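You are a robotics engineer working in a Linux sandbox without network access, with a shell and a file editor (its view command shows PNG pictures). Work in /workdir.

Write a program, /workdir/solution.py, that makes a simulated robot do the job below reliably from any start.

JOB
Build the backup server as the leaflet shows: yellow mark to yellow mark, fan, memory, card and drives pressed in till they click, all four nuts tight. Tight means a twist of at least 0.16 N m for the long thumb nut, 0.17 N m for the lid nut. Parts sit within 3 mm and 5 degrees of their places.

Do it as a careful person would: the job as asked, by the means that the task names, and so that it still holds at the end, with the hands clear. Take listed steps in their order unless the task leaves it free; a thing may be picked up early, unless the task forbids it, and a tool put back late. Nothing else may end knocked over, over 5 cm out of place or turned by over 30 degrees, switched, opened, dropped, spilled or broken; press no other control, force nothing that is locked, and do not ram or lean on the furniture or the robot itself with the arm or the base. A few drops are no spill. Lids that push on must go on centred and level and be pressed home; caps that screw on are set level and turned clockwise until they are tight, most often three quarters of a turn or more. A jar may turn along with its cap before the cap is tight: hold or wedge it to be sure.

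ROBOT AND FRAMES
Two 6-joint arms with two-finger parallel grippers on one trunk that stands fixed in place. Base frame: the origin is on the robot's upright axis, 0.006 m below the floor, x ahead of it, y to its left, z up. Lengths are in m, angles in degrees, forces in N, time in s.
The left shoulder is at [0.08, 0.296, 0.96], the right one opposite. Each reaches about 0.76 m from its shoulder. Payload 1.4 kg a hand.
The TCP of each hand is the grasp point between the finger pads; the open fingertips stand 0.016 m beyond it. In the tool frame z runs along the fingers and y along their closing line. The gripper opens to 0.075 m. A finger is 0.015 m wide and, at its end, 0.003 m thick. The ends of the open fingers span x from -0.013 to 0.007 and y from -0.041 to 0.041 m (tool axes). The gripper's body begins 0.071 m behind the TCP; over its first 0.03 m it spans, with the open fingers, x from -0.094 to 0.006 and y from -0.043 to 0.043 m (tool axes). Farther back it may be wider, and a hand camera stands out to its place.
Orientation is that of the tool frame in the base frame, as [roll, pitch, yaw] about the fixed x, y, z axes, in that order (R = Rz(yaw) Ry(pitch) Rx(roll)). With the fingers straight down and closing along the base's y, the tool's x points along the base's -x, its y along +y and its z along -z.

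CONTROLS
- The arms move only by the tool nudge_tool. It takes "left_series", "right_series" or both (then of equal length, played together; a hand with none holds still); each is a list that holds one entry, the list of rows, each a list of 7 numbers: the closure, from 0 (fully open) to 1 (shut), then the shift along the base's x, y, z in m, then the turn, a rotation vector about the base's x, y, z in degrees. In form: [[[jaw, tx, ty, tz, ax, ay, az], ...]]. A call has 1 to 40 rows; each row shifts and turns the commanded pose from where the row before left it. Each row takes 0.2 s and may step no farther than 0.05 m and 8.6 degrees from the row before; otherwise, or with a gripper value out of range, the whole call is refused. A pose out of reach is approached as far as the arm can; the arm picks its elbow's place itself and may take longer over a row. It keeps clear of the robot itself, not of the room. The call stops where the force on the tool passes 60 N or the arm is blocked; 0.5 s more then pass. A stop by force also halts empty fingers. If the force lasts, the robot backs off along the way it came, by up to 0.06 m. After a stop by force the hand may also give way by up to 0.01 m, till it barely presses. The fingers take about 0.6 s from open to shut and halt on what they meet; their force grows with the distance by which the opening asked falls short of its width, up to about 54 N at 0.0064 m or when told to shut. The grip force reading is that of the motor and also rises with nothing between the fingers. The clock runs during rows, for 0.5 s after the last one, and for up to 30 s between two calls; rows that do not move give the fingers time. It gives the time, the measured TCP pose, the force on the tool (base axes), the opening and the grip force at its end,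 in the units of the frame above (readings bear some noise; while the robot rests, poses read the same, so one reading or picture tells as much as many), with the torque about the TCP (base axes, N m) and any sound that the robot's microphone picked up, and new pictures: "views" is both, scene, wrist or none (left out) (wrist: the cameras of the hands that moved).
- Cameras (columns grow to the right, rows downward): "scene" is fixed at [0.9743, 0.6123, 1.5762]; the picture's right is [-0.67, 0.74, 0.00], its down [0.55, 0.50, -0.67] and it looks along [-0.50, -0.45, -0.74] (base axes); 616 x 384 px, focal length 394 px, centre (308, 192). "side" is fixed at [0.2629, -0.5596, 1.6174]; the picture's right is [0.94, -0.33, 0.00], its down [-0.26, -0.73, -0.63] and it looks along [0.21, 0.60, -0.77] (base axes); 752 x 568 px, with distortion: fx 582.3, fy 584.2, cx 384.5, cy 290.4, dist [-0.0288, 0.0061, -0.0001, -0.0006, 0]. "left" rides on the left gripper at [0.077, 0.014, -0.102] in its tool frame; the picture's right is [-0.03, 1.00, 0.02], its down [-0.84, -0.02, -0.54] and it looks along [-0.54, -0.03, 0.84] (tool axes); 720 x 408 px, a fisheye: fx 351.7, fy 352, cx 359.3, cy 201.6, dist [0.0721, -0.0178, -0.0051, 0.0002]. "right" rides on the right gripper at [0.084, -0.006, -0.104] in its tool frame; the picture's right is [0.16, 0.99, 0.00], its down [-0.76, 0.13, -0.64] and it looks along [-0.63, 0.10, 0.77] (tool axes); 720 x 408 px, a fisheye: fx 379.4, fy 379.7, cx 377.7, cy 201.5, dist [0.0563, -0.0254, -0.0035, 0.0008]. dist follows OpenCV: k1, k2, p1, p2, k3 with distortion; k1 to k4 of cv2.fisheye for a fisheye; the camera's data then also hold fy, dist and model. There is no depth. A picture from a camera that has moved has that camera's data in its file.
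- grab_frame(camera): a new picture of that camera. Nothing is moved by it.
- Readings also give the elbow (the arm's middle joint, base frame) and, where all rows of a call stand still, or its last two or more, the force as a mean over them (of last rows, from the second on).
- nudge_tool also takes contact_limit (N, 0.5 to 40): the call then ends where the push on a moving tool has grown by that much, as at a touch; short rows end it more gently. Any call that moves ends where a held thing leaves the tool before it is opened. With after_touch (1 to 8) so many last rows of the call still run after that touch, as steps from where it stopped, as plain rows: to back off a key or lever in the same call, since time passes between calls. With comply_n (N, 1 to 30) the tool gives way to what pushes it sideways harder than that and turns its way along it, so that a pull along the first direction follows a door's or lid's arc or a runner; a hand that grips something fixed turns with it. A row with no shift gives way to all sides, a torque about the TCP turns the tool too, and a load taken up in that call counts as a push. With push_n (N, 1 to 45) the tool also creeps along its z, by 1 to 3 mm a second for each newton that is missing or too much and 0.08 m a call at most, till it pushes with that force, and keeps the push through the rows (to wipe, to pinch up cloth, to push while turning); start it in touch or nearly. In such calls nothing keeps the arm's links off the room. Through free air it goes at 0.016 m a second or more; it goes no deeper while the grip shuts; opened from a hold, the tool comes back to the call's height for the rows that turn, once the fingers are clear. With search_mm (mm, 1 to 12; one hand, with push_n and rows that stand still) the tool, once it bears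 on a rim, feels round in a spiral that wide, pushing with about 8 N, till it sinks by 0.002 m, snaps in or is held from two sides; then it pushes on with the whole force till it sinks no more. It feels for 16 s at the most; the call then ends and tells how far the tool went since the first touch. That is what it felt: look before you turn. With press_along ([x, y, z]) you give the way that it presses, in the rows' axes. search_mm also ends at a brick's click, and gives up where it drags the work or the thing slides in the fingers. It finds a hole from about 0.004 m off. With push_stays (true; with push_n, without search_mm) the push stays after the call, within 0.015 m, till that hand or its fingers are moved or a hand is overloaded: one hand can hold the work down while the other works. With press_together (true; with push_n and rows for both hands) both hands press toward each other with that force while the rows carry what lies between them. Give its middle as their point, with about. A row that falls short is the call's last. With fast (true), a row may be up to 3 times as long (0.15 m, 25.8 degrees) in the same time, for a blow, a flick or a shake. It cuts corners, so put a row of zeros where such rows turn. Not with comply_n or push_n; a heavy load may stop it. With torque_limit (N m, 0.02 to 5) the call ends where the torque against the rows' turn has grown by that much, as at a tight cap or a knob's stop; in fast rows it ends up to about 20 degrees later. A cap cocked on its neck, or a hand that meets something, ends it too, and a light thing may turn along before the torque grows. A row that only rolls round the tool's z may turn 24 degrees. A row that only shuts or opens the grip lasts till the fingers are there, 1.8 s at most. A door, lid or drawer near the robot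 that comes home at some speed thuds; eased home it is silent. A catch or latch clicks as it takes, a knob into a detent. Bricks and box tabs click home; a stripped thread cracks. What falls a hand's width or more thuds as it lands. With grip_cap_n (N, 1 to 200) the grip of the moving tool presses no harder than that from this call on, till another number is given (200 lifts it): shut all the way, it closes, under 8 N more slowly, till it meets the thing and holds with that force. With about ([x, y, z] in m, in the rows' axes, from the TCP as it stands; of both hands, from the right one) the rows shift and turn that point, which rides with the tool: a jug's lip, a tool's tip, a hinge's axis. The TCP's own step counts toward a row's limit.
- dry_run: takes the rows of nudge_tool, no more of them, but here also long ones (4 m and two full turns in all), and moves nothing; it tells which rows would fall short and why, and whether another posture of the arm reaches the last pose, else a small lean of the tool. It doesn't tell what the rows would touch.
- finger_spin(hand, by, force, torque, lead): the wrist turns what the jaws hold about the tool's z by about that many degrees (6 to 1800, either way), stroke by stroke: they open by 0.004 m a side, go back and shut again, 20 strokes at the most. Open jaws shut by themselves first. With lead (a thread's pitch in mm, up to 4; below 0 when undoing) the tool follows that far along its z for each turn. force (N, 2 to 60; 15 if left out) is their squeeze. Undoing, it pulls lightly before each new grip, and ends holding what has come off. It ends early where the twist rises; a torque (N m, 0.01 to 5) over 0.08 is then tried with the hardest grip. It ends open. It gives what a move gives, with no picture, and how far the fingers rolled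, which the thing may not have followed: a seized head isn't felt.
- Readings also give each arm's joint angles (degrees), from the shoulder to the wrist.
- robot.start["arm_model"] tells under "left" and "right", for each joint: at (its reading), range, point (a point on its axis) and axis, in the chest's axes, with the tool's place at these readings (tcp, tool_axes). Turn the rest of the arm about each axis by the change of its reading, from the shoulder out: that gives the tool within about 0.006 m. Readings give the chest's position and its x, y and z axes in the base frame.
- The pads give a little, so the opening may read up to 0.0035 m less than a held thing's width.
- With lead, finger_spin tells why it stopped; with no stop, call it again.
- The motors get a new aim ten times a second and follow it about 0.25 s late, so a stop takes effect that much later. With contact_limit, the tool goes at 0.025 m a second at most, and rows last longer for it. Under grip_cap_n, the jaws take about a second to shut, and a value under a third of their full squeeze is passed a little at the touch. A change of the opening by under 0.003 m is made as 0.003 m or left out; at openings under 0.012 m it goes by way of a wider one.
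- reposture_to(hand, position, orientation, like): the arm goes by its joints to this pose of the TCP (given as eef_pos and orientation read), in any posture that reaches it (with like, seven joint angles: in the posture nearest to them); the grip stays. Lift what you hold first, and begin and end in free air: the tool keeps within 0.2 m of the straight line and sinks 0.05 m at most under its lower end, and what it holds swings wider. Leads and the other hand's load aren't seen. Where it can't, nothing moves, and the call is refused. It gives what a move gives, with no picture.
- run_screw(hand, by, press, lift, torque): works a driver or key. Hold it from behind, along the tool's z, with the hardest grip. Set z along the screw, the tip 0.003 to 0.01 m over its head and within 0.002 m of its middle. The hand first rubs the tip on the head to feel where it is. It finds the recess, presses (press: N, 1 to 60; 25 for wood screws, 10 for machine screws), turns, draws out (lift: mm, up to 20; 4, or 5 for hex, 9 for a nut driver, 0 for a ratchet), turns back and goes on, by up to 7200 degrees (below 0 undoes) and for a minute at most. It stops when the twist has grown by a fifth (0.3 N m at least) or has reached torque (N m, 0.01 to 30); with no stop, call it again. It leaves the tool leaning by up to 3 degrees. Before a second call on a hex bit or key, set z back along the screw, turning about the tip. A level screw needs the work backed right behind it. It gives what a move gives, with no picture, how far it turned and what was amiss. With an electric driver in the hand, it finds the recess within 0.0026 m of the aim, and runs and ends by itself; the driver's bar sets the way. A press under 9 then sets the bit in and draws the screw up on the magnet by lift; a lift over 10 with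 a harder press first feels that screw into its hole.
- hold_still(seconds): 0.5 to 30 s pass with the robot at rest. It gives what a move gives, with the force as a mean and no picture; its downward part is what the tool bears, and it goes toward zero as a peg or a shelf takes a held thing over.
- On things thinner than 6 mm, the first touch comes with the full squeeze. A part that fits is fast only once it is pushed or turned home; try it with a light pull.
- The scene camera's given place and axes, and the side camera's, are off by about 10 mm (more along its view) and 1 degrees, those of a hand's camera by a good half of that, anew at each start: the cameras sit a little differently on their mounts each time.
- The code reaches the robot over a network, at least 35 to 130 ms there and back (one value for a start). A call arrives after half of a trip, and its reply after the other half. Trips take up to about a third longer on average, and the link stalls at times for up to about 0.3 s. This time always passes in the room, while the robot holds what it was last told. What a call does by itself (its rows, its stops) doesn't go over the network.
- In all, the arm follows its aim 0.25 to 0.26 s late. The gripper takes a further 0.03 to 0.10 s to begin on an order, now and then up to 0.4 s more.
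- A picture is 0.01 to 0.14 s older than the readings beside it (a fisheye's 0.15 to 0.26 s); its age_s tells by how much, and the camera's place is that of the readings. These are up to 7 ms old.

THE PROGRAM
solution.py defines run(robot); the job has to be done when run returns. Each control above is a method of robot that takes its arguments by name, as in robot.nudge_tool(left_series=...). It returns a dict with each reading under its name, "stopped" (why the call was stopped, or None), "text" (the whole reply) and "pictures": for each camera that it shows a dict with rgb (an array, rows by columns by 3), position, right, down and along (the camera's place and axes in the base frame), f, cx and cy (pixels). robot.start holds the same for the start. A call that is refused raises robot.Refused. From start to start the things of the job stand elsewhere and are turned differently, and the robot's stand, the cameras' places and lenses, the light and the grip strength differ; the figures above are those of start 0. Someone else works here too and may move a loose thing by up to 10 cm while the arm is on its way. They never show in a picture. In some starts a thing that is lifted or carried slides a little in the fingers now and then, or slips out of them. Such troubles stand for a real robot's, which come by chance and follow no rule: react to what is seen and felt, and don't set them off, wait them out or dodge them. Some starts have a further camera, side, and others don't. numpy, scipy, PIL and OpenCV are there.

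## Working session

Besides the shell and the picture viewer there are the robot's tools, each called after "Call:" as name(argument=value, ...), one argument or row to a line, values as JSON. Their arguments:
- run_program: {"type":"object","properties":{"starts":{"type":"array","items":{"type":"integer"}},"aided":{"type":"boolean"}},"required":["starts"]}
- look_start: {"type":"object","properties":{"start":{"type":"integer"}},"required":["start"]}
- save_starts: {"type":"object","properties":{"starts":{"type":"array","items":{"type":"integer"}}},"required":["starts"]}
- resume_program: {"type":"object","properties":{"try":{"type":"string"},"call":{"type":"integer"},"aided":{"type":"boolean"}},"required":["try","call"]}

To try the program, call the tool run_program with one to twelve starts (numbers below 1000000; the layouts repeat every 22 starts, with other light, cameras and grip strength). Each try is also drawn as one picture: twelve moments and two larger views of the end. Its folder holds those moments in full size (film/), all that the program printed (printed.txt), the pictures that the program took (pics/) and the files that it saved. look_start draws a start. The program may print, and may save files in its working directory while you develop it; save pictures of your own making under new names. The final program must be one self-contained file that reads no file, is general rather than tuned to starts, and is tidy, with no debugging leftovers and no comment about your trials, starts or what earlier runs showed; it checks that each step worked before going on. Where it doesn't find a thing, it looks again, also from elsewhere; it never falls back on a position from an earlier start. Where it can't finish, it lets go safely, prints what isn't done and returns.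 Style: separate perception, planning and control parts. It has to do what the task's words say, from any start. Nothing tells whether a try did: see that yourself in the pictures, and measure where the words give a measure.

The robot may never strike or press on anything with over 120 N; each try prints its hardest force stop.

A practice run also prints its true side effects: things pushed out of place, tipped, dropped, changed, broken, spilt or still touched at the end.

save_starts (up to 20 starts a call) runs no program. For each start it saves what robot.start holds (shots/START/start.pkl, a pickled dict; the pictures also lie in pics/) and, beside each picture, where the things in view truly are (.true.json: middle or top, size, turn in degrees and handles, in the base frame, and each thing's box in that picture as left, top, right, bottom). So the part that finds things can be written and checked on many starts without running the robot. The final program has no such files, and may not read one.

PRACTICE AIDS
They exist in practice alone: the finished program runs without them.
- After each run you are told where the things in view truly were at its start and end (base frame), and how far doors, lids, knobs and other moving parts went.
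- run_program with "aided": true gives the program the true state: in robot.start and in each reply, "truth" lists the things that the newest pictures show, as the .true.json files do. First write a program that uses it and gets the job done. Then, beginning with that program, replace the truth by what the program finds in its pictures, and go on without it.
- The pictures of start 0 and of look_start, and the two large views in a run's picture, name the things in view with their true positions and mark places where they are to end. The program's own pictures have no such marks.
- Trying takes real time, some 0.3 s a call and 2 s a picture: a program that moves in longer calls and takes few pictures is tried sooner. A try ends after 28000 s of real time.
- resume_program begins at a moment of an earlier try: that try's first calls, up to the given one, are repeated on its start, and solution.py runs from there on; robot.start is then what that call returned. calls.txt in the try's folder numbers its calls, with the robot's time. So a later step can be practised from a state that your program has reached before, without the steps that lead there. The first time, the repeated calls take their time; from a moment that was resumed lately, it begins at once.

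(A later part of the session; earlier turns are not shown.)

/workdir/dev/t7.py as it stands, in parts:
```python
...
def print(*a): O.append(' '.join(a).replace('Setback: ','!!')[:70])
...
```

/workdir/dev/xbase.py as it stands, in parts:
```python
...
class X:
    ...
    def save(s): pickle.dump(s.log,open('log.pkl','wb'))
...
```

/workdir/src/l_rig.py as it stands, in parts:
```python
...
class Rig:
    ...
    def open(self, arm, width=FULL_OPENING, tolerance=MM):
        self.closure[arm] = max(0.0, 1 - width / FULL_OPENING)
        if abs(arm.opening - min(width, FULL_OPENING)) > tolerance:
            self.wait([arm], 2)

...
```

```bash
cd /workdir && cat src/z_job.py
```

```text
# =============================================================================
# The job
# =============================================================================

# Stations of the left and the right camera over the table: bearing, radius, height, tilt, lean and roll.
HALF_SWEEP = [((-5, 0.30, 0.94, -12, 0, 0), (42, 0.33, 0.94, -5, 0, -20)),
              ((0, 0.42, 0.95, 8, -15, 80), (30, 0.46, 0.95, 15, 10, -90)),
              ((0, 0.44, 0.95, 10, 10, -80), (20, 0.44, 0.95, 10, -10, 70))]
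SWEEP = np.array([[(-22, 0.36, 0.94, 0, -10, 70)] * 2, *HALF_SWEEP, *(pair[::-1] for pair in HALF_SWEEP[::-1]),
                  [(-40, 0.26, 0.95, -12, 0, 0)] * 2])
TRIES = 7


class Job:
    """The leaflet's steps in their order, each checked before the next."""

    def __init__(self, robot):
        self.scene = Scene(robot.start)
        self.rig = Rig(robot, self.scene)
        self.hands = Hands(self.rig)
        self.sweeps = 0
        self.frame_place = self.board_home = None
        self.placed, self.clicked, self.done = {}, dict.fromkeys(SEATS, False), set()

    def look_round(self):
        """Surveys the table with the free hands, each time from other places."""
        free = [arm for arm in self.scene.arms if not arm.load]
        for arm in self.scene.arms if self.scene.frame.found else []:
            self.hands.park(arm)
        for arm in free:
            self.rig.open(arm)
        change = np.sin(2.2 * self.sweeps) * np.array([(10, 0.02, 0, 8, 0, 25), (-10, 0.02, 0, 8, 0, -25)])
        self.sweeps += 1
        Survey(self.scene, self.rig.sweep(free, np.maximum(SWEEP + change, (-40, 0, 0, -90, -90, -180)))).find_all()

    def find(self, things, sweeps):
        for _ in range(sweeps):
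            if not all(thing.found for thing in things):
                self.look_round()

    def bring_frame(self, stage):
        """Slides the frame to where the arms can do a stage, after putting aside what lies in its way."""
        scene, hands = self.scene, self.hands
        self.empty_hands()
        for _ in range(4):
            with scene.belief.on_trial():
                if self.board_home is not None:
                    scene.board.put(scene.table, self.board_home, ON_TABLE)
                self.frame_place, way = scene.frame.pose, frame_way(scene, stage)
            if not way:
                return
            self.return_board()
            for part in in_the_way(scene, way):
                hold = way_aside(scene, part, way)[0]
                hands.pick(hold, part)
                hands.set_down(hold.arm, way_aside(scene, part, way, present_hold(hold.arm))[1])
            hands.slide(scene.frame, first_leg(way))

    def bring_board(self, seats):
        """Slides the parts board for a while, if parts for these seats are too far off on it or shut in behind it."""
        board = self.scene.board
        way = board_way(self.scene, seats) if board.found else []
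        if way:
            self.board_home = way[0] if self.board_home is None else self.board_home
            self.hands.slide(board, first_leg(way))

    def return_board(self):
        board = self.scene.board
        for _ in range(2):
            if self.board_home is not None and separation(board.pose, self.board_home, 0.1) > 0.025:
                self.hands.slide(board, [board.pose, self.board_home])

    def fetch(self, seat):
        """Gets a part for the seat into a hand that can seat it, and gives their fitting."""
        scene, hands = self.scene, self.hands
        has_failed = scene.variety > 1 and any(arm.load for arm in scene.arms)
        for moves_made in range(6):
            if not any(arm.load for arm in scene.arms):
                self.pick_for(seat)
            arm, = (arm for arm in scene.arms if arm.load)
            move = Itinerary(scene, arm.load, seat).from_hold(present_hold(arm), has_failed and not moves_made)
            if move.action == SEAT:
                return Fitting(hands, arm, arm.load, seat, move.target)
            if move.action is None:
                break
            (hands.hand_over if move.action == HAND_OVER else hands.set_down)(arm, move.target)
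        raise Setback(f'the {seat.kind.name} does not come to lie right in a hand')

    def pick_for(self, seat):
        """Picks up a part for the seat. Where none can be got there even after a new survey, things are first moved about."""
        scene = self.scene
        self.find([part for part in scene.parts if part.kind is seat.kind], 1)
        if separation(self.frame_place, scene.frame.pose, 0.12) > 0.03:
            self.bring_frame([seat])
        parts = [part for part in scene.loose_parts() if part.kind is seat.kind]
        remedies = [(self.bring_frame, [seat]), (self.bring_board, [seat])] + [(self.hands.rake, part) for part in parts]
        while parts:
            cost, hold, part = cheapest([(*Itinerary(scene, part, seat).from_rest()[:2], part) for part in parts])
            if np.isfinite(cost):
                return self.hands.pick(hold, part)
            if not (remedies and scene.variety):
                break
            remedy, subject = remedies.pop(0)
            remedy(subject)
        for part in parts:
            scene.lose(part)
        raise Setback(f'no {seat.kind.name} was within reach')

    def fit(self, fitting, *steps):
        """Takes a part through the steps of its fitting, and leaves it in its seat."""
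        seat = fitting.seat
        self.rig.clicked = self.clicked[seat]
        try:
            for step in steps:
                step()
        except Setback:
            if not fitting.is_fast:
                raise
        self.placed[seat], self.clicked[seat] = fitting.part, self.rig.clicked and seat.clicks
        self.hands.let_go(fitting.arm, self.scene.frame)
        if seat.kind in (PROCESSOR, SINK, LID):
            lying = stepped(fitting.twin, np.clip(fitting.offset(), -0.02, 0.02) * (1, 1, 0, 0, 0, 1))
            fitting.part.put(self.scene.frame, self.scene.seat_pose(seat) @ lying, doubt((1.5, 1.5, 0.7), (0.4, 0.4, 1.5)))
        self.clicked[seat] &= self.rig.clicked
        self.inspect(seat, fitting.watchers)

    def place(self, seat):
        """Puts a part into a seat. One that already stands there, and may be fast, is left in it."""
        self.clicked[seat] = False
        for part in self.scene.loose_parts():
            if part.kind is seat.kind and seat.kind not in (SINK, LID) and self.is_in(seat, part):
                self.placed[seat] = part
                return part.ride_on(self.scene.frame, doubt(1, 2))
        fitting = self.fetch(seat)
        fitting.come_over()
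        steps = [fitting.lay] if seat.kind is PROCESSOR else [fitting.enter] + [fitting.press_in] * seat.clicks
        self.fit(fitting, *steps)

    def press_again(self, seat):
        """Takes a new hold on a thin part where it stands, to set it upright and press it in."""
        part = self.placed[seat]
        if not np.isfinite(Itinerary(self.scene, part, seat).least):
            self.bring_frame([seat])
        hold = Itinerary(self.scene, part, seat).best_hold()
        self.hands.take(hold, part)
        del self.placed[seat]
        fitting = Fitting(self.hands, hold.arm, part, seat, np.eye(4))
        self.fit(fitting, fitting.post_watcher, fitting.look, fitting.straighten, fitting.press, fitting.press_in)

    def errors(self, seat, part):
        """How far a part is from home: sideways, upwards, and in degrees."""
        home = self.scene.seat_pose(seat)
        step = step_between(home, part.pose)
        return norm(step[:2]), step[2], part.kind.apart(home, part.pose)

    def is_in(self, seat, part):
        aside, height, angle = self.errors(seat, part)
        return aside < (12 if seat.kind is PROCESSOR else 4.5) * MM and height < (seat.entered + 2) * MM and angle < 20

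    def is_home(self, seat):
        """A part that has clicked or is tight, and still seems amiss after it has been seen to, gets the benefit of the doubt."""
        aside, height, angle = self.errors(seat, self.placed[seat])
        if seat.clicks:
            return self.clicked[seat] and angle < 4 + 1.5 * self.scene.variety
        if seat.kind.round:
            return height < (2.8 + self.scene.variety) * MM
        return aside < 3 * MM and height < 2.8 * MM and angle < 4

    def inspect(self, seat, arms, felt=False, tight=False):
        """Looks at the part in a seat; one that has come out counts as loose again. One that has clicked can at most lean."""
        scene, part = self.scene, self.placed[seat]
        if self.clicked[seat]:
            part.put(scene.frame, scene.seat_pose(seat), doubt((0.7, 0.7, 1.2), 0.8 + 4 * unit(np.array(seat.slot))))
            if part.kind in THIN:
                self.hands.examine(arms, part)
            return
        seen = self.hands.examine(arms, part) or felt
        if not (tight or seen and self.is_in(seat, part)):
            del self.placed[seat]
            part.ride_on(scene.table, doubt(2, 5))
            part.parent = part.parent if seen else None
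            raise Setback(f'the {part.kind.name} has not stayed in its seat')

    def bed_in(self, seat):
        """Rubs the processor about under the fingertips, so that it drops off the rim of its socket."""
        scene, part = self.scene, self.placed[seat]
        hold = touch_on(scene, part, seat)
        self.hands.touch(hold, part)
        part.ride_on(hold.arm.tool, doubt(0, 0))
        try:
            fitting = Fitting(self.hands, hold.arm, part, seat, np.eye(4))
            fitting.rub([offset()] * int(fitting.miss(offset()) / (2.5 * MM)) + list(star_strokes(4, 8, fitting.radius)), -np.inf)
            self.rig.lead({hold.arm: [hold.arm.tool.pose]})
        finally:
            part.put(scene.frame, scene.seat_pose(seat), doubt(1.5, 2))
        self.hands.withdraw(hold.arm)
        self.rig.open(hold.arm)
        self.inspect(seat, [hold.arm])

    def press_home(self, seat):
        """Presses a part down with the fingertips, towards its higher end."""
        part = self.placed[seat]
        end = np.array(seat.slot) * MM
        hold = touch_on(self.scene, part, seat, end * np.clip(part.pose[2, :3] @ end / (3 * MM), -0.6, 0.6))
        self.rig.clicked = False
        try:
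            self.hands.touch(hold, part)
            self.hands.press_on(hold.arm, carry(hold.arm.tool.pose, FINGERTIPS))
        finally:
            self.clicked[seat] = self.rig.clicked
        self.hands.withdraw(hold.arm)
        part.loosen(doubt((0.5, 0.5, 3), 2))
        self.inspect(seat, [hold.arm])

    def screw_down(self, seat):
        spanner = Spanner(self.hands, self.placed[seat], seat)
        tight = spanner.run_down()
        self.placed[seat].put(self.scene.frame, self.scene.seat_pose(seat), doubt((0.5, 0.5, 1.5 if tight else 5), 1))
        self.inspect(seat, [spanner.arm], felt=True, tight=tight)
        if not tight:
            raise Setback(f'the {seat.kind.name} is not tight yet')

    def install(self, seat):
        if seat in self.done:
            self.done.remove(seat)
            self.inspect(seat, [])
        if seat not in self.placed:
            self.place(seat)
        if seat.kind is PROCESSOR:
            self.bed_in(seat)
        elif seat.kind.round:
            self.screw_down(seat)
        elif seat.clicks and not self.is_home(seat):
            (self.press_again if seat.kind in THIN else self.press_home)(seat)
        elif not self.is_home(seat):
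            self.placed.pop(seat).ride_on(self.scene.table, doubt(1, 2))
        if seat not in self.placed or not self.is_home(seat):
            raise Setback(f'the {seat.kind.name} is not home yet')
        self.done.add(seat)

    def recover(self):
        """Gets the hands into free air, and sees what they still hold."""
        for arm in self.scene.arms:
            with suppress(Setback):
                if not arm.load:
                    self.rig.open(arm, arm.opening + RELEASE_SPREAD)
                if arm.tool.pose[2, 3] < self.scene.table.pose[2, 3] + 0.16:
                    self.rig.lead({arm: [raised(arm, arm.tool.pose, 0.035, 0)]})
                if arm.load:
                    self.hands.check_load(arm)

    def empty_hands(self):
        """Sets down in the open what the hands hold."""
        for arm in self.scene.arms:
            if arm.load:
                self.hands.set_down(arm, way_aside(self.scene, arm.load, [self.scene.frame.pose] * 2, present_hold(arm))[1])

    def persist(self, step, *arguments, tries=TRIES):
        """Tries a step till it works, taking stock anew now and then, and tells whether it did."""
        lost = False
        for attempt in range(tries):
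            self.scene.variety = min(attempt, 3)
            try:
                if attempt % 3 == 2 and any(arm.load and arm.load.kind in DETOURS[STAND] for arm in self.scene.arms):
                    self.empty_hands()
                if lost or attempt and (attempt % 3 == 2 or step != self.install):
                    self.look_round()
                step(*arguments)
                return True
            except (Setback, ValueError) as setback:
                print(f'Setback: {setback}.')
                lost = isinstance(setback, Lost)
                self.recover()
        return False

    def build(self):
        """Goes through the stages. Before the lid goes on, the parts that can be knocked aslant are checked again."""
        self.find(self.scene.things, 2)
        self.find([self.scene.frame], 2)
        for stage in STAGES if self.scene.frame.found else []:
            self.persist(self.bring_frame, stage, tries=4)
            if stage in (SLOTS, BAYS):
                self.persist(self.bring_board, stage, tries=3)
            if not all(self.persist(self.install, seat) for seat in stage + SLOTS * (stage is BAYS)):
                return
            if stage is not SLOTS:
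                self.persist(self.return_board, tries=4)

    def finish(self):
        """Lets go, puts the board back, gets the hands clear, and tells what is left undone."""
        for step in self.empty_hands, self.return_board, *(partial(self.hands.park, arm) for arm in self.scene.arms):
            with suppress(Setback):
                step()
        undone = [seat.kind.name for seat in SEATS if seat not in self.done]
        print(f'Not done: {", ".join(undone)}.' if undone else 'The server is built.')


def run(robot):
    job = Job(robot)
    try:
        job.build()
    finally:
        job.finish()
```

```bash
cd /workdir && cat src/j_itinerary.py
```

```text
# =============================================================================
# Planning: a part's way to its seat, by way of the table or the other hand if need be
# =============================================================================

DETOUR = 6.0
SEAT, STAND, LAY, HAND_OVER = 'seat', 'stand', 'lay', 'hand over'
# The cost of the whole way, the hold it begins with, what is done first, and with which twin, resting pose or hold.
Move = namedtuple('Move', 'cost hold action target')
DETOURS = {STAND: (SINK, FAN, LID, THUMB_NUT, LID_NUT), LAY: (THUMB_NUT, LID_NUT), HAND_OVER: (PROCESSOR, SINK, FAN, *ON_EDGE)}
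AROUND_HAND = np.moveaxis(np.mgrid[-160:170:6, -110:110:6, -290:80:6], 0, -1).astype(np.float32) * MM


def reach_costs(arm, places):
    """How awkward it is to take hold of something at each of these places from above."""
    tilts = np.arange(0, 60, 8)
    poses = turn(Z, heading((places - arm.linkage.root).T))[:, None] @ turn(Y, 180 - tilts)
    poses[..., :3, 3] = places[:, None] + 0.04 * Z
    return (strain(arm, poses) + np.square(tilts / 16)).min(1)


def resting_poses(scene, part, giver, takers, bodies, lie):
    """Poses in which the giver can leave a part in the open for one of the takers, and how cramped each is."""
    def disc(radius):
        return cv2.getStructuringElement(cv2.MORPH_ELLIPSE, (2 * int(radius / CELL) + 1,) * 2)

    heights, outline = ground(bodies, CHART + scene.table.pose[:3, 3]), carry(lie, part.kind.model.skin) * (1, 1, 0)
    level = cv2.morphologyEx(heights, cv2.MORPH_GRADIENT, disc(min(outline.max(0)[:2].min(), 0.05) + 0.02)) < 1.5 * MM
    server = [thing.body() for thing in (scene.frame, scene.lid) if thing.found and thing is not part]
    floor = (heights < scene.table.pose[2, 3] + 0.01) & (ground(server, CHART) == 0) & (scene.overhang(CHART) < 0)
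    if scene.lid.parent is scene.frame:
        floor |= abs(heights - scene.lid.pose[2, 3]) < 6 * MM
    aside, boards = CHART @ scene.edge[:3, 1], [thing.middle @ scene.edge[:3, 1] for thing in scene.things[:3] if thing.found]
    cells = 3 * np.argwhere((level & floor & (aside > min(boards) - 0.1) & (aside < max(boards) + 0.1))[::3, ::3])
    places = (CHART + heights[..., None] * Z)[tuple(cells.T)]
    turns = turn(Z, range(0, 360, 15))
    feet = places[:, None, None] + carry(turns, thinned(outline, 0.012))
    under = np.ravel_multi_index(np.rint((feet - CHART[0, 0]) / CELL).astype(int).T[:2], heights.shape, 'clip').T
    costs = np.exp(np.minimum(scene.overhang(feet).max(-1) / 0.012 + 3, 9))
    for margin, weight in (0.01, 3000), (0.028, 80), (0.055, 25):
        costs += weight * np.maximum(cv2.dilate(heights, disc(margin)).ravel()[under].max(-1) - places[:, 2:] - MM, 0)
    taking = np.min([reach_costs(arm, places) + grasps.costs.min() for arm, grasps in takers.items()], 0)
    chosen = []
    for index in np.argsort(costs.min(1) + taking + 0.4 * reach_costs(giver, places))[:400]:
        if len(chosen) < 10 and all(norm(places[index] - places[other]) > 0.035 for other in chosen):
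            chosen.append(index)
    if not chosen:
        raise Setback(f'there is no room to set the {part.kind.name} down')
    poses = np.array([shift(*places[index]) for index in chosen])[:, None] @ turns @ lie
    return poses.reshape(-1, 4, 4), costs[chosen].ravel()


def set_down_costs(scene, arm, part, poses, widths, takers, bodies, lie=np.eye(4)):
    """For each grasp the least cost of leaving the part for one of the takers' grasps, and the resting pose for that."""
    rests, costs = resting_poses(scene, part, arm, takers, bodies, lie)
    taking = []
    for taker, (grasps, spans, onward) in takers.items():
        onward = onward + np.square(slant(lie @ grasps) / 60)
        best = np.argsort(onward)[:16]
        taking.append(onward[best] + holding_costs(taker, rests[:, None] @ grasps[best], opening_for(spans[best]), bodies, 0.035))
    costs = scene.varied(costs + np.hstack(taking).min(1))
    rests, costs = (array[costs <= costs.min() + 12] for array in (rests, costs))
    costs = costs[:, None] + holding_costs(arm, rests[:, None] @ poses, widths + PICK_SPREAD, bodies, 0.025, MM)
    return costs.min(0) + np.square(slant(lie @ poses) / 40), rests[costs.argmin(0)]


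def grasps_all_round(arm, part):
    """The grasps on a part; those on a round one from four sides."""
    (poses, widths, costs), sides = grasps_for(arm, part), turn(Z, range(0, 360, 90 if part.kind.round else 360))
    return Grasps((sides[:, None] @ poses).reshape(-1, 4, 4), *np.tile([widths, costs], len(sides)))


@lru_cache(maxsize=None)
def room_round(arm):
    """The gap to the half-open hand, at each point of a grid in the tool's axes."""
    room = np.ones(AROUND_HAND.shape[:3], np.float32)
    for sphere in hand_spheres(arm, 24).astype(np.float32):
        room = np.minimum(room, norm(AROUND_HAND - sphere[:3]) - 1.35 * sphere[3])
    return room


def meeting_poses(scene):
    """Poses, turned every way, that a part may have between the two hands."""
    random, poses = np.random.default_rng(0), np.tile(np.eye(4), (6000, 1, 1))
    poses[:, :3, :3] = Rotation.from_quat(random.standard_normal((len(poses), 4))).as_matrix()
    poses[:, :3, 3] = random.uniform((0.3, -0.1, 0.17), (0.48, 0.1, 0.26), (len(poses), 3))
    return scene.table.pose @ poses


def meeting_ease(scene, arm, poses):
    """How easily (0 to 1) the arm holds a part, for each grasp and each meeting pose."""
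    meetings = meeting_poses(scene)
    costs = [strain(arm, meetings @ pose) + 0.3 * strain(arm, meetings @ (pose @ shift(z=-APPROACH))) for pose in poses]
    return np.exp(-0.6 * np.float32(costs))


def meeting_pose(scene, giving, taking):
    """Where a part can best pass from one hold to the other, if anywhere."""
    holds, bodies = (giving, taking), scene.bodies(without=[giving.arm.load]) + [OFF_LIMITS]
    ease = np.prod([meeting_ease(scene, hold.arm, [hold.pose])[0] for hold in holds], 0)
    for pose in meeting_poses(scene)[np.argsort(-ease)[:min(np.count_nonzero(ease), 60)]]:
        a, b = (arm_spheres(arm, arm.linkage.angles_for(pose @ grasp @ [shift(), shift(z=-APPROACH)]), opening_for(width), False)
                for arm, grasp, width in holds)
        if gaps(np.hstack([a, b]), bodies).min() > 0.02 and sphere_gaps(a, b[0]).min() > 0:
            return pose
    return None


class Itinerary:
    """What it costs to get a part into a seat from any grasp: at once, by setting it down, or by handing it over."""

    def __init__(self, scene, part, seat):
        self.scene, self.part, self.seat = scene, part, seat
        self.grasps, self.direct = {arm: grasps_all_round(arm, part) for arm in scene.arms}, {}
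        for arm in scene.arms:
            poses, widths, costs = grasps_for(arm, part)
            self.direct[arm] = np.resize(self.seating(arm, poses, widths)[0] + costs, len(self.grasps[arm].costs))
        self.least = min(costs.min() for costs in self.direct.values())

    def seating(self, arm, poses, widths):
        """For each grasp the cost of seating the part with it, and the twin of the seat for that."""
        costs = self.scene.varied(seat_costs(self.scene, arm, self.part, self.seat, poses, widths))
        return costs.min(0), self.part.kind.twins[costs.argmin(0)]

    @cached_property
    def ease(self):
        return {arm: meeting_ease(self.scene, arm, grasps.poses) for arm, grasps in self.grasps.items()}

    def handovers(self, arm, poses, ease):
        """The cost of passing the part from each of these grasps to each of the other hand's."""
        other, rows = self.scene.other(arm), []
        for pose in poses:
            spheres = placed(hand_spheres(other, 24), inverse(pose) @ self.grasps[other].poses)
            cells = np.moveaxis(spheres[..., :3] - AROUND_HAND[0, 0, 0], -1, 0) / (6 * MM)
            rows.append((map_coordinates(room_round(arm), cells, order=1, cval=1) - 1.35 * spheres[..., 3]).min(1))
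        choice = ease @ self.ease[other].T
        costs = DETOUR + 8 * np.exp(-np.array(rows) / (7 * MM)) + 1 / (choice + 0.01)
        return np.where((np.array(rows) > 3 * MM) & (choice > 0.1), costs, np.inf)

    @cached_property
    def relayed(self):
        """For each grasp the cost of getting to the seat with up to two handovers."""
        left, right = self.scene.arms
        links, costs = self.handovers(left, self.grasps[left].poses, self.ease[left]), self.direct
        for _ in range(2):
            onward = {left: (links + costs[right]).min(1), right: (links.T + costs[left]).min(1)}
            costs = {arm: np.minimum(self.direct[arm], self.grasps[arm].costs + onward[arm]) for arm in onward}
        return costs

    def handing_over(self, arm, poses, widths):
        """For each grasp the cost of getting to the seat by way of the other hand, and that hand's hold."""
        other = self.scene.other(arm)
        costs = self.handovers(arm, poses, meeting_ease(self.scene, arm, poses)) + self.relayed[other]
        return costs.min(1), [Hold(other, self.grasps[other].poses[k], self.grasps[other].widths[k]) for k in costs.argmin(1)]

    def standing(self, arm, poses, widths):
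        """For each grasp the cost of getting to the seat by standing the part somewhere, and the resting pose."""
        takers = {taker: grasps._replace(costs=self.direct[taker] + DETOUR) for taker, grasps in self.grasps.items()}
        return set_down_costs(self.scene, arm, self.part, poses, widths, takers, self.scene.bodies(without=[self.part]))

    def laying(self, arm, poses, widths):
        """The same for a nut that is first laid on its side, so that it can be taken at a slant and then stood up."""
        part, onward = self.part, self.least + 2 * DETOUR + 4
        takers = {taker: grasps._replace(costs=np.where(abs(slant(grasps.poses) - 45) < 6, grasps.costs + onward, np.inf))
                  for taker, grasps in self.grasps.items()}
        radius, _, length = part.kind.model.corners.max(0) * part.scale
        lie, spins = shift(-length / 2, 0, radius) @ turn(Y, 90), turn(Z, -heading(poses[:, :3, 2].T))
        costs, rests = set_down_costs(self.scene, arm, part, spins @ poses, widths, takers, self.scene.bodies(without=[part]), lie)
        return costs, rests @ spins

    def moves(self, action, arm, grasps):
        """The moves of one sort from these grasps, the best first."""
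        poses, widths, costs = grasps
        held = inverse([squared(self.part.kind, local) for local in inverse(poses)])
        onward = {SEAT: self.seating, STAND: self.standing, LAY: self.laying, HAND_OVER: self.handing_over}[action]
        further, targets = onward(arm, held, widths)
        for k in np.argsort(costs + further)[:min(np.isfinite(costs + further).sum(), 12)]:
            if action != HAND_OVER or meeting_pose(self.scene, Hold(arm, held[k], widths[k]), targets[k]) is not None:
                yield Move(costs[k] + further[k], Hold(arm, poses[k], widths[k]), action, targets[k])

    def best_move(self, starts, reluctance=0):
        """The best first move from any of these grasps, given for each arm. Seating at once costs the reluctance more."""
        moves = [Move(np.inf, None, None, None)]
        floor = self.least + min((grasps.costs.min() for grasps in starts.values()), default=np.inf)
        for (action, detours), arm in pairs(((SEAT, 0), (STAND, 1.2), (HAND_OVER, 2), (LAY, 3)), starts):
            if cheapest(moves).cost > floor + detours * DETOUR and (action == SEAT or self.part.kind in DETOURS[action]):
                moves += [move._replace(cost=move.cost + reluctance * (action == SEAT))
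                          for move in itertools.islice(self.moves(action, arm, starts[arm]), 1)]
        return cheapest(moves)

    def best_hold(self):
        """The hold that is best in the seat itself."""
        if not np.isfinite(self.least):
            raise Setback(f'no hand gets to the {self.part.kind.name} in its seat')
        arm = min(self.direct, key=lambda arm: self.direct[arm].min())
        best = self.scene.varied(self.direct[arm]).argmin()
        return Hold(arm, self.grasps[arm].poses[best], self.grasps[arm].widths[best])

    def from_rest(self):
        starts = {}
        for arm in self.scene.arms:
            costs, poses = pick_costs(self.scene, arm, self.part)
            able = np.isfinite(costs)
            if able.any():
                starts[arm] = Grasps(poses[able], grasps_for(arm, self.part).widths[able], costs[able])
        return self.best_move(starts)

    def from_hold(self, hold, has_failed):
        return self.best_move({hold.arm: Grasps(hold.pose[None], np.array([hold.width]), np.zeros(1))}, 5 * DETOUR * has_failed)
```

```bash
cd /workdir && cat src/e_scene.py; cat runs/021_start154/printed.txt | head -40
```

```text
# =============================================================================
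# Perception: keeping track of the scene
# =============================================================================

TABLE_TOP = Model([box((-12, 1000), 1100, (-100, 0), TABLE)], spacing=500)
LEAFLET = Model([box((x, x + 50), 215, (0, min(x + 55, 285)), WHITE) for x in range(0, 350, 50)], spacing=500)

# How far a thing may have slid unnoticed, by what bears it.
ON_TABLE, AT_REST = doubt((10, 10, 0), (0, 0, 4)), doubt((9, 9, 2), (4, 4, 8))
IN_SEAT = doubt(3, 4)


class Scene:
    """The arms, the table and the things of the job, kept up to date from readings and pictures."""

    def __init__(self, start):
        self.belief = Belief()
        self.arms = [Arm(self.belief, name, start) for name in ('left', 'right')]
        self.size = Numbers(self.belief, [1.0], [0.045])
        self.table = Node(self.belief, None, shift(z=0.74), doubt((0, 0, 12), 0))
        self.frame = Thing(self.belief, FRAME, self.size)
        self.board = Thing(self.belief, PARTS_BOARD, self.size)
        self.lid_board = Thing(self.belief, LID_BOARD, Numbers(self.belief, [1.0], [0.045]))
        self.parts = [Thing(self.belief, seat.kind, self.size) for seat in SEATS]
        self.things = [self.frame, self.board, self.lid_board] + self.parts
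        self.sink, self.lid = (part for part in self.parts if part.kind in (SINK, LID))
        self.edge, self.leaflet = shift(0.11), shift(2)
        self.false_finds = []
        self.random, self.variety = np.random.default_rng(0), 0.0

    @property
    def scale(self):
        return self.size.values[0]

    def read(self, reply):
        for arm in self.arms:
            arm.read(reply)

    def varied(self, costs):
        """Costs with some chance added, so that what has failed is next tried in another way."""
        return costs + self.variety * self.random.random(np.shape(costs))

    def other(self, arm):
        return self.arms[arm is self.arms[0]]

    def bodies(self, without=()):
        """The table and what is known to be on it or in the hands."""
        things = [thing for thing in self.things if thing.found and thing not in without]
        return [thing.body() for thing in things] + [self.leaflet_body(), Body(TABLE_TOP, self.table.pose @ self.edge, 1.0)]

    def leaflet_body(self):
        return Body(LEAFLET, self.table.pose @ self.leaflet, 1.0)

    def overhang(self, points):
        """How far points lie beyond the table's near edge."""
        return (self.edge[:3, 3] - points) @ self.edge[:3, 0]

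    def clashes(self, thing, lift):
        """Whether a thing, even that much higher, would take up much of the same room as something else."""
        def share_inside(a, b):
            points = carry(inverse(b.pose) @ a.pose, a.model.skin * a.scale) / b.scale
            return np.mean(b.model.distance(points, 0.01) < 2 * MM)

        own = thing.body()._replace(pose=shift(z=lift) @ thing.pose)
        others = [other.body() for other in [self.frame] + self.parts if other.found and other is not thing]
        shares = [max(share_inside(own, other), share_inside(other, own)) for other in others]
        pierced = FRAME.model.distance(carry(inverse(self.frame.pose), [thing.middle]) / self.scale, 0.01)[0] < MM
        alike = sum(part.found and part.kind is thing.kind and norm((part.middle - thing.middle)[:2]) < 0.02 for part in self.parts)
        return max(shares + [share_inside(own, self.leaflet_body())]) > 0.3 or thing.kind.round and pierced or alike > 1

    def lose(self, part):
        """Has a part looked for anew, by preference elsewhere."""
        self.false_finds.append((part.kind, part.pose[:3, 3]))
        part.parent = None

    def loose_parts(self):
        return [part for part in self.parts if part.parent in (self.table, self.board)]

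    def bearer(self, point):
        """What bears a loose part at a point: the parts board, or else the table."""
        half = PARTS_BOARD.model.corners.max(0) * self.scale - 0.004
        return self.board if self.board.found and (abs(carry(inverse(self.board.pose), point)) < half)[:2].all() else self.table

    def riders(self, thing):
        return [part for part in self.parts if part.parent is thing]

    def landmarks(self):
        """The frame, and the topmost of the large parts built into it."""
        return [self.frame] + [part for part in (self.sink, self.lid) if part.parent is self.frame][-1:]

    def landmarks_near(self, point):
        things = self.frame, self.board, self.lid_board, self.lid
        return [thing for thing in things if thing.parent in (self.table, self.frame) and norm(thing.middle - point) < 0.25]

    def seat_pose(self, seat):
        """Where a part belongs. The fan's seat goes with the heat sink and the lid nuts' with the lid, which have some play."""
        place, base = np.array(seat.place) * MM * self.scale, {FAN: self.sink, LID_NUT: self.lid}.get(seat.kind)
        if base is None or base.parent is not self.frame:
            return self.frame.pose @ shift(*place)
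        place -= np.array(SEATS[self.parts.index(base)].place) * MM * self.scale
        return self.frame.pose @ shift(*base.local[:3, 3]) @ turn(Z, (heading(base.local[:, 0]) + 90) % 180 - 90) @ shift(*place)


class Sight:
    """A picture just taken by an arm's camera, to be compared with the scene."""

    def __init__(self, scene, arm, picture):
        self.scene, self.arm, self.view = scene, arm, View(picture)

    def as_seen(self, bodies):
        to_camera = inverse(self.arm.camera.pose)
        return [body._replace(pose=to_camera @ body.pose) for body in bodies]

    @property
    def hands(self):
        return self.as_seen([arm.body() for arm in self.scene.arms])

    @cached_property
    def past_hands(self):
        """The picture, blanked where the hands are in the way."""
        return np.where(self.view.covered(self.hands)[..., None], np.float32(np.nan), self.view.image)

    def relative(self, node, scaled):
        """A node's pose in the camera's axes, and how its look changes with each unknown."""
        camera, origin = self.arm.camera, node.pose[:3, 3]
        pose = inverse(camera.pose) @ node.pose
        slopes = step_axes(camera.pose).T @ (node.slopes(origin) - camera.slopes(origin))
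        if scaled:
            slopes[:3, node.size.slots] = -pose[:3, 3:] / node.scale
        return pose, slopes

    def believe(self, node, fit, error, scaled=True):
        """Takes a fit into the belief; the error is that of the model."""
        scale = node.scale if scaled else 1

        def measure():
            pose, slopes = self.relative(node, scaled)
            pose[:3, 3] *= scale / node.scale if scaled else 1
            return step_between(pose, fit.pose), slopes

        information = fit.information @ inverse(np.eye(6) + error @ fit.information)
        self.scene.belief.fuse(measure, information, rounds=3 if norm(measure()[0][:3]) > 4 * MM else 1)

    def fit_fingers(self):
        """Learns how the camera sits on the hand."""
        error = doubt(0.4, 0.15)
        covariance = self.scene.belief.doubt(self.relative(self.arm.tool, False)[1]) + error
        hand, = self.as_seen([self.arm.body()])
        start = rough_fit(self.view, hand, [], self.view.image, covariance)
        fit = fine_fit(self.view, hand._replace(pose=start), [], hand.pose, covariance)
        if fit.score > 0.65:
            self.believe(self.arm.tool, fit, error, scaled=False)
        return fit

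    def model_error(self, thing):
        """How far a fit may be off because edges lie a little otherwise than modelled: most of all in depth."""
        middle, radius = carry(inverse(self.arm.camera.pose), thing.middle), thing.kind.model.radius
        blur = (0.2 * MM + 0.0007 * norm(middle)) / radius
        return doubt(0.2, np.degrees(0.6 * blur)) + np.pad(np.outer(middle, middle) * blur ** 2, (0, 3))

    def fit(self, thing, leeway=None):
        """Looks for a thing near where it is believed to be, or a leeway (its parent's axes) farther."""
        covariance = self.scene.belief.doubt(self.relative(thing, True)[1]) + doubt(0.3, 0.2)
        if leeway is not None:
            axes = step_axes(inverse(self.arm.camera.pose) @ thing.base)
            covariance = covariance + axes @ leeway @ axes.T
        body, *others, table = self.as_seen([thing.body()] + self.scene.bodies(without=[thing]))
        others.append(table._replace(pose=table.pose @ shift(z=-0.03)))
        start = rough_fit(self.view, body, others, self.past_hands, covariance)
        return fine_fit(self.view, body._replace(pose=start), others + self.hands, body.pose, covariance + self.model_error(thing))

    def overlap(self, thing, pose):
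        """How well (0 to 1) a thing at a pose accounts for what shows of its telltale colours round about it."""
        view, corners = self.view, carry(pose, thing.kind.model.corners * thing.scale)
        pixels, margin = view.project(corners), 0.02 * view.focal[0] / norm(corners).mean()
        low, high = np.clip([pixels.min(0) - margin, pixels.max(0) + margin], 0, view.size)
        window = np.stack(np.meshgrid(*np.linspace(low, high, 56).T), -1)
        depth, colours = view.drawn([thing.body()._replace(pose=pose)], window)
        behind, backdrop = view.drawn(self.as_seen(self.scene.bodies(without=[thing])) + self.hands, window)
        telltales, inside = TELLTALES[thing.kind], view.inside(window)
        shown = unexplained(tones_of(view, window) - self.arm.grey, backdrop)[inside][:, telltales] / 255
        claimed = np.where(depth < behind + 4 * MM, colours, ROOM)[inside][:, None] == telltales
        return 2 * shown[claimed].sum() / (shown.sum() + claimed.sum() + 1)

    def take(self, thing, fit):
        """Believes a fit that is good enough, and tells whether it was. A black thing shows few of its edges."""
        good = fit.score > (0.36 if thing.kind is FAN else 0.5)
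        if good:
            self.believe(thing, fit, self.model_error(thing))
        return good


def match(sights, thing, leeway):
    """How well a thing can be fitted to the pictures, counting each by how much of it shows."""
    scores, weights = [0.5], [10]
    for sight in sights:
        fit = sight.fit(thing, leeway)
        scores.append((fit.score + sight.overlap(thing, fit.pose)) / 2 if thing.kind in TELLTALES else fit.score)
        weights.append(min(fit.count, 100))
    return np.average(scores, weights=weights)


def reconsider(sights, thing, leeway, trials):
    """Tries a thing in other poses on its parent, each with its leeway, and keeps one that looks clearly better."""
    options = [(-max(match(sights, thing, leeway) + 0.1, 0.55), thing.local, 0)]
    for thing.local, wider in trials:
        options.append((-match(sights, thing, wider), thing.local, wider))
    _, thing.local, wider = cheapest(options)
    thing.loosen(wider)


def rolled(part, degrees):
    """A part's pose on its parent, were it turned about its longest line."""
    model = part.kind.model
    return part.local @ turned_about(np.eye(4), model.middle * part.scale, np.eye(3)[np.ptp(model.corners, axis=0).argmax()], degrees)


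def catch_slip(sights, arm):
    """Tries a load that fits badly slid and swung far between the pads, and a memory module also edge for edge.

    A lid nut looks too much the same from all sides for that."""
    thing, trials = arm.load, []
    if thing.kind is not LID_NUT and match(sights, thing, arm.slip(1)) < 0.75:
        slides = [shift(*slide * arm.tool.pose[2, :3] * (-1, 0, -1)) for slide in (0, 0.012)]
        swings = [turned_about(np.eye(4), PADS, Y, side * angle) for side, angle in pairs(SIDES, (12, 24, 36, 50, 65, 80))]
        trials = [(move @ thing.local, arm.slip(share)) for moves, share in ((slides, 3), (swings, 1.5)) for move in moves]
    trials += [(rolled(thing, 180), arm.slip(1))] * (thing.kind is MEMORY)
    if trials:
        reconsider(sights, thing, arm.slip(1), trials)


def catch_topple(sights, part):
    """Tries a thin part that is believed to stand on its edge lying flat, to either side."""
    trials = []
    for side in SIDES:
        flat = rolled(part, 90 * side)
        drop = np.diff([carry(pose, part.kind.model.corners * part.scale)[:, 2].min() for pose in (part.local, flat)])[0]
        trials += [(shift(*(flat[:3, 2] * share - Z) * drop) @ flat, AT_REST) for share in (0, 1.3)]
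    reconsider(sights, part, AT_REST, trials)


def track(sights, thing, unsteady):
    """Brings a thing's pose up to date, and tells whether it was seen. It may have slid on what bears it."""
    scene = sights[0].scene
    leeway = IN_SEAT if thing.parent is scene.frame else AT_REST if thing in scene.parts else ON_TABLE
    if unsteady and thing.kind in THIN and thing.pose[2, 2] > 0.5:
        catch_topple(sights, thing)
    for arm in scene.arms:
        if arm.load is thing:
            catch_slip(sights, arm)
            leeway = arm.slip(1)
    fits = [(sight.fit(thing, leeway), sight.fit(thing), sight) for sight in sights]
    if any(moved.score > max(fit.score, 0.53) + 0.07 and moved.count > max(0.7 * fit.count, 25) for moved, fit, _ in fits):
        thing.loosen(leeway)
    fits.sort(key=lambda row: -row[0].score * min(row[0].count, 100))
    return any([sight.take(thing, sight.fit(thing)) for *_, sight in fits])
Setback: the memory module is not home yet.
Setback: the network card does not go into its slot.
Setback: the network card does not go into its slot.
Setback: the lid nut is no longer where it was.
Setback: no lid nut was within reach.
Setback: no lid nut was within reach.
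Setback: no lid nut was within reach.
Setback: no lid nut was within reach.
Setback: no lid nut was within reach.
Setback: no lid nut was within reach.
Setback: no lid nut was within reach.
Not done: lid nut.
```

```bash
cd /workdir && ls runs/021_start154/ runs/021_start154/film; python - <<'E'
from PIL import Image
import glob
fs=sorted(glob.glob('/workdir/runs/021_start154/film/*'))
print([Image.open(f).size for f in fs][:3])
E
sed -n 1,20p runs/021_start154/calls.txt | cut -c1-200
```

```text
runs/021_start154/:
calls.txt
film
film.png
pics
printed.txt
solution.py

runs/021_start154/film:
00_0s.png
01_84s.png
02_149s.png
03_292s.png
04_457s.png
05_707s.png
06_968s.png
07_1193s.png
08_1475s.png
09_2020s.png
10_2485s.png
11_2916s.png
[(640, 400), (640, 400), (640, 400)]
1 3.2 s nudge_tool
2 4.0 s nudge_tool
3 7.8 s nudge_tool
4 8.6 s nudge_tool
5 11.8 s nudge_tool
6 12.6 s nudge_tool
7 17.9 s nudge_tool
8 18.6 s nudge_tool
9 24.1 s nudge_tool
10 24.9 s nudge_tool
11 30.1 s nudge_tool
12 30.9 s nudge_tool
13 34.1 s nudge_tool
14 35.0 s nudge_tool
15 39.4 s nudge_tool
16 40.2 s nudge_tool
17 71.1 s nudge_tool
18 78.2 s nudge_tool
19 79.0 s nudge_tool
20 80.3 s nudge_tool
```

```bash
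cd /workdir && cat src/m_hands.py
```

```text
# =============================================================================
# Control: taking things and letting them go
# =============================================================================

GRIP_FORCES = {PROCESSOR: 12}
SLACK_GRIP, RAKING_PUSH = 1.5, 3.5
PRESSES = 12, 22, 32, 42, 50


class Hands:
    """What the hands can do with the things of the job."""

    def __init__(self, rig):
        self.rig, self.scene = rig, rig.scene

    def park(self, arm):
        pose = polar_pose(arm, -35, 0.25, 0.99)
        if separation(arm.tool.pose, pose) > 0.03:
            self.rig.travel(arm, pose)

    def watch(self, arm, points, facing=np.zeros(3)):
        """Brings a free hand's camera to where it sees the points, and tells whether there was such a place."""
        for pose in itertools.islice(vantages(self.scene, arm, points, facing), 6):
            with suppress(Setback):
                self.rig.travel(arm, pose, FULL_OPENING)
                return True
        return False

    def view_server(self, arms, *parts):
        """Looks at the server and at parts in or over it, and tells whether they were seen. The server has to be."""
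        seen = set(self.rig.look(arms, dict.fromkeys([*self.scene.landmarks(), *parts])))
        if seen.isdisjoint(self.scene.landmarks()):
            raise Lost
        return seen.issuperset(parts)

    def examine(self, arms, part):
        """Looks at a part in the server from where these hands are, or else from better places; tells whether it was seen."""
        seen = []
        with suppress(Lost):
            seen += [self.view_server(arms, part)] if arms else []
        for arm in self.scene.arms:
            if not any(seen) and self.watch(arm, outposts(part)):
                with suppress(Lost):
                    seen.append(self.view_server([arm], part))
        if not seen:
            raise Lost
        return any(seen)

    def confirm(self, hold, part):
        """Looks from close by whether a part still lies as it did when the hold on it was planned."""
        scene, planned = self.scene, part.pose @ hold.pose
        loose = part in scene.loose_parts()
        part.loosen(0.05 * AT_REST)
        if part not in self.rig.look([hold.arm], scene.landmarks_near(part.middle) + [part], [part] * loose) and loose:
            scene.lose(part)
            raise Setback(f'the {part.kind.name} is no longer where it was')
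        if separation(planned, part.pose @ hold.pose, 0.03) > 0.02:
            raise Setback(f'the {part.kind.name} has been moved')

    def reach_for(self, hold, part):
        """Puts the open fingers round a part, looking on the way."""
        rig, arm = self.rig, hold.arm
        rig.travel(arm, part.pose @ hold.pose @ shift(z=-APPROACH), opening_for(hold.width))
        self.confirm(hold, part)
        rig.settle(arm, part.pose @ hold.pose @ shift(z=-0.8 * APPROACH), 1.5 * MM, 3)
        rig.settle(arm, part.pose @ hold.pose @ shift(z=-6 * MM), 1.5 * MM, 2)
        rig.look([arm], [part])
        rig.settle(arm, part.pose @ hold.pose, 0.6 * MM, 5)
        if norm(step_between(arm.tool.pose, part.pose @ hold.pose)[:3] * (1, 1, 0.6)) > 5 * MM:
            self.withdraw(arm)
            raise Setback(f'the fingers do not get round the {part.kind.name}')

    def grip(self, hold, part):
        """Shuts the fingers on a part, and opens them again unless they find it as wide as it should be.

        On a memory module that lies flat they may pass over the contacts."""
        arm = hold.arm
        self.rig.shut(arm, GRIP_FORCES.get(part.kind, FULL_GRIP))
        if not max(hold.width - (11 if part.kind is MEMORY else 5) * MM, 1.5 * MM) < arm.opening < hold.width + 2.5 * MM:
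            self.rig.open(arm, hold.width + PICK_SPREAD)
            self.withdraw(arm)
            part.loosen(doubt(4, 8))
            if part in self.scene.loose_parts():
                part.parent = None
            raise Setback(f'the fingers have missed the {part.kind.name}')

    def adopt(self, arm, part):
        """Takes it that the part rides in the hand from now on, squared up by the pads."""
        local = squared(part.kind, inverse(arm.tool.pose) @ part.pose)
        part.put(arm.tool, arm.tool.pose @ local, doubt((2.5, 1, 3.5), (1.5, 3, 1)))
        arm.load = part

    def take(self, hold, part):
        self.park(self.scene.other(hold.arm))
        self.reach_for(hold, part)
        self.grip(hold, part)
        self.adopt(hold.arm, part)
        part.loosen(doubt(Y * (hold.width - hold.arm.opening) / (2 * MM), 0))

    def lift(self, arm, rocking):
        """Lifts the load, straight up as far as the arm can and rocking it by some degrees; tells whether it came free."""
        poses = [raised(arm, arm.tool.pose, height, 0) for height in (0.012, 0.024, 0.036)]
        rocked = [turned_about(pose, arm.load.pose[:3, 3], pose[:3, 0], side * rocking) for pose, side in pairs(poses, (1, -1, 0))]
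        self.rig.lead({arm: rocked if rocking else poses}, 0.007)
        return arm.load.kind in (SINK, LID) or poses[-1][2, 3] - arm.tool.pose[2, 3] < (0.014 if arm.load.kind in ON_EDGE else 0.022)

    def pick(self, hold, part):
        """Takes a part and lifts it. One that sticks, or slides far in the fingers, is stood back and gripped anew."""
        rig, arm, support, rocking = self.rig, hold.arm, part.parent, 0
        self.take(hold, part)
        low, rest = arm.tool.pose, part.pose
        for play in 0.007, 0.012, np.inf:
            if self.lift(arm, rocking):
                self.check_load(arm)
                if carry(rest - low @ part.local, part.kind.model.middle * part.scale)[2] < play:
                    return
            else:
                rocking += 3
            rig.lead({arm: [shift(z=0.01) @ low, shift(z=3 * MM) @ low]}, 0.005)
            rig.shut(arm, SLACK_GRIP)
            rig.settle(arm, low, MM, 3)
            rig.shut(arm, GRIP_FORCES.get(part.kind, FULL_GRIP))
            part.put(support, rest, doubt(2, 3))
            self.adopt(arm, part)
        self.let_go(arm, support, PICK_SPREAD)
        raise Setback(f'the {part.kind.name} sticks where it stands')

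    def check_load(self, arm):
        """Sees how the part sits in the fingers, if it still does."""
        part = arm.load
        part.loosen(arm.slip(0.5))
        if not self.rig.look([arm], [part]):
            part.loosen(arm.slip(3))
            self.rig.look([arm], [part])
        if arm.opening < 1.2 * MM:
            arm.load = part.parent = None
            raise Setback(f'the {part.kind.name} has slipped out of the fingers')

    def hand_over(self, arm, taking):
        """Passes the part to the other hand in the air."""
        part, giving = arm.load, present_hold(arm)
        self.park(taking.arm)
        meeting = meeting_pose(self.scene, giving, taking)
        if meeting is None:
            raise Setback('the hands have no room to meet')
        self.rig.travel(arm, meeting @ giving.pose)
        part.loosen(arm.slip(0.5))
        if part.kind in ON_EDGE and self.watch(taking.arm, outposts(part), arm.tool.pose[:3, 1]):
            self.rig.look(self.scene.arms, [part])
        with suppress(Setback):
            self.rig.travel(taking.arm, part.pose @ taking.pose @ shift(z=-2 * APPROACH), taking.width + 2 * PICK_SPREAD)
            self.rig.look(self.scene.arms, [part])
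        self.reach_for(taking, part)
        self.grip(taking, part)
        self.let_go(arm, taking.arm.tool, PICK_SPREAD)
        self.adopt(taking.arm, part)
        self.park(arm)
        self.check_load(taking.arm)

    def set_down(self, arm, rest):
        """Leaves the part in a pose in the open."""
        rig, scene, part = self.rig, self.scene, arm.load
        self.park(scene.other(arm))
        rig.travel(arm, shift(z=0.025) @ rest @ inverse(part.local))
        rig.look([arm], dict.fromkeys(scene.landmarks_near(rest[:3, 3]) + scene.landmarks()))
        self.check_load(arm)
        rig.settle(arm, shift(z=6 * MM) @ rest @ inverse(part.local), MM, 3)
        rig.lead({arm: [shift(z=-3 * MM) @ rest @ inverse(part.local)]}, 0.003)
        rig.lead({arm: [rest @ inverse(part.local)]}, 0.003, -2.5 * Z, part.middle)
        self.let_go(arm, scene.bearer(part.middle), PICK_SPREAD)
        part.put(part.parent, shift(z=rest[2, 3] - part.pose[2, 3]) @ part.pose, doubt((3, 3, 1), 3))
        rig.look([arm], [part])

    def let_go(self, arm, support, spread=RELEASE_SPREAD):
        """Leaves the part to what now bears it."""
        part = arm.load
        self.rig.lead({arm: [arm.tool.pose]})
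        part.ride_on(support, doubt(1, 1.5))
        arm.load = None
        self.rig.open(arm, arm.opening + spread + 2 * MM)
        self.withdraw(arm)

    def slide(self, thing, way):
        """Takes hold of the frame or the parts board, and slides it over the table."""
        rig, holds = self.rig, sliding_holds(self.scene, thing, way)
        arms = [hold.arm for hold in holds]
        for arm in self.scene.arms:
            self.park(arm)
        for arm, grasp, width in holds:
            rig.travel(arm, raised(arm, thing.pose @ grasp @ shift(z=-APPROACH), 0.02), width + 2 * PICK_SPREAD)
            if not rig.look([arm], [thing]) or separation(way[0], thing.pose) > 0.025:
                raise Setback(f'the {thing.kind.name} is no longer where it was')
        for (arm, grasp, _), back in pairs(holds, (0.8 * APPROACH, 0)):
            rig.settle(arm, thing.pose @ grasp @ shift(z=-back), MM, 3)
        try:
            for arm, _, width in holds:
                rig.shut(arm, 25 if len(holds) > 1 else 45)
                if abs(arm.opening - width) > 6 * MM:
                    raise Setback(f'the fingers have missed the {thing.kind.name}')
            moves = swept([thing.pose, *way[1:]]) @ inverse(thing.pose)
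            rig.haul({arm: moves @ arm.tool.pose for arm in arms})
            thing.local = inverse(thing.base) @ moves[-1] @ thing.pose
        finally:
            thing.loosen(ON_TABLE)
            rig.lead({arm: [arm.tool.pose] for arm in arms})
            for arm, _, width in holds:
                rig.open(arm, width + 2 * PICK_SPREAD)
                self.withdraw(arm)
        rig.look(arms, [thing])
        for arm in arms:
            self.park(arm)

    def withdraw(self, arm):
        """Draws the fingers back along their length, as far as the arm can."""
        poses = arm.tool.pose @ np.array([shift(z=-share * APPROACH) for share in (0.4, 0.8, 1.1)])
        poses = poses[:max(1, np.isfinite(strain(arm, poses, 0)).sum())]
        self.rig.lead({arm: poses})
        self.rig.float(arm)
        self.rig.settle(arm, poses[-1], 4 * MM, 2)

    def press_on(self, arm, point):
        """Presses down at a point that the hand or its load touches, harder and harder till something clicks.

        Tells whether the robot itself was in the way of that."""
        rig, pose = self.rig, arm.tool.pose
        with suppress(Setback):
            for force in PRESSES:
                rig.lead({arm: [pose]}, 0.008, -force * Z, point)
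                if rig.clicked or rig.fell_short or pose[2, 3] - arm.tool.pose[2, 3] > (10 + 0.2 * force) * MM:
                    break
        hindered = rig.fell_short and not rig.clicked
        rig.lead({arm: [shift(z=min(arm.tool.pose[2, 3] + 4 * MM - pose[2, 3], 0)) @ pose]}, 0.03)
        return hindered

    def touch(self, hold, part):
        """Stands the shut fingertips on a part."""
        rig, arm = self.rig, hold.arm
        self.park(self.scene.other(arm))
        rig.travel(arm, shift(z=0.012 * (slant(part.pose @ hold.pose) > 40)) @ part.pose @ hold.pose @ shift(z=-0.02), 0.04)
        if part in self.scene.loose_parts():
            self.confirm(hold, part)
        else:
            self.view_server([arm], part)
        rig.shut(arm, FULL_GRIP)
        rig.settle(arm, shift(z=4 * MM) @ part.pose @ hold.pose, MM, 4)
        rig.lead({arm: [shift(z=-3 * MM) @ part.pose @ hold.pose]}, 0.003)

    def rake(self, part):
        """Drags a part under the fingertips to where it can be taken."""
        hold, move = rake_way(self.scene, part)
        rig, arm = self.rig, hold.arm
        self.touch(hold, part)
        start = arm.tool.pose
        rig.lead({arm: [start, start, shift(*move) @ start]}, 0.005, -RAKING_PUSH * Z, part.middle)
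        part.put(part.parent, shift(*(arm.tool.pose - start)[:2, 3]) @ part.pose, AT_REST)
        rig.lead({arm: [arm.tool.pose, raised(arm, arm.tool.pose, 0.04, 0)]}, 0.007)
        rig.open(arm, 0.04)
        if not rig.look([arm], [part], [part]):
            part.parent = None
            raise Setback(f'the {part.kind.name} has not followed the fingertips')
```

```bash
cd /workdir && python - <<'E'
from PIL import Image
import glob
fs=sorted(glob.glob('/workdir/runs/021_start154/film/*'))
sel=[fs[i] for i in (0,2,7,8,9,10)]
W,H=640,400
m=Image.new('RGB',(W*2,H*3))
for i,f in enumerate(sel): m.paste(Image.open(f),((i%2)*W,(i//2)*H))
m.save('/workdir/v/a.png')
E
```

```text
(no output)
```

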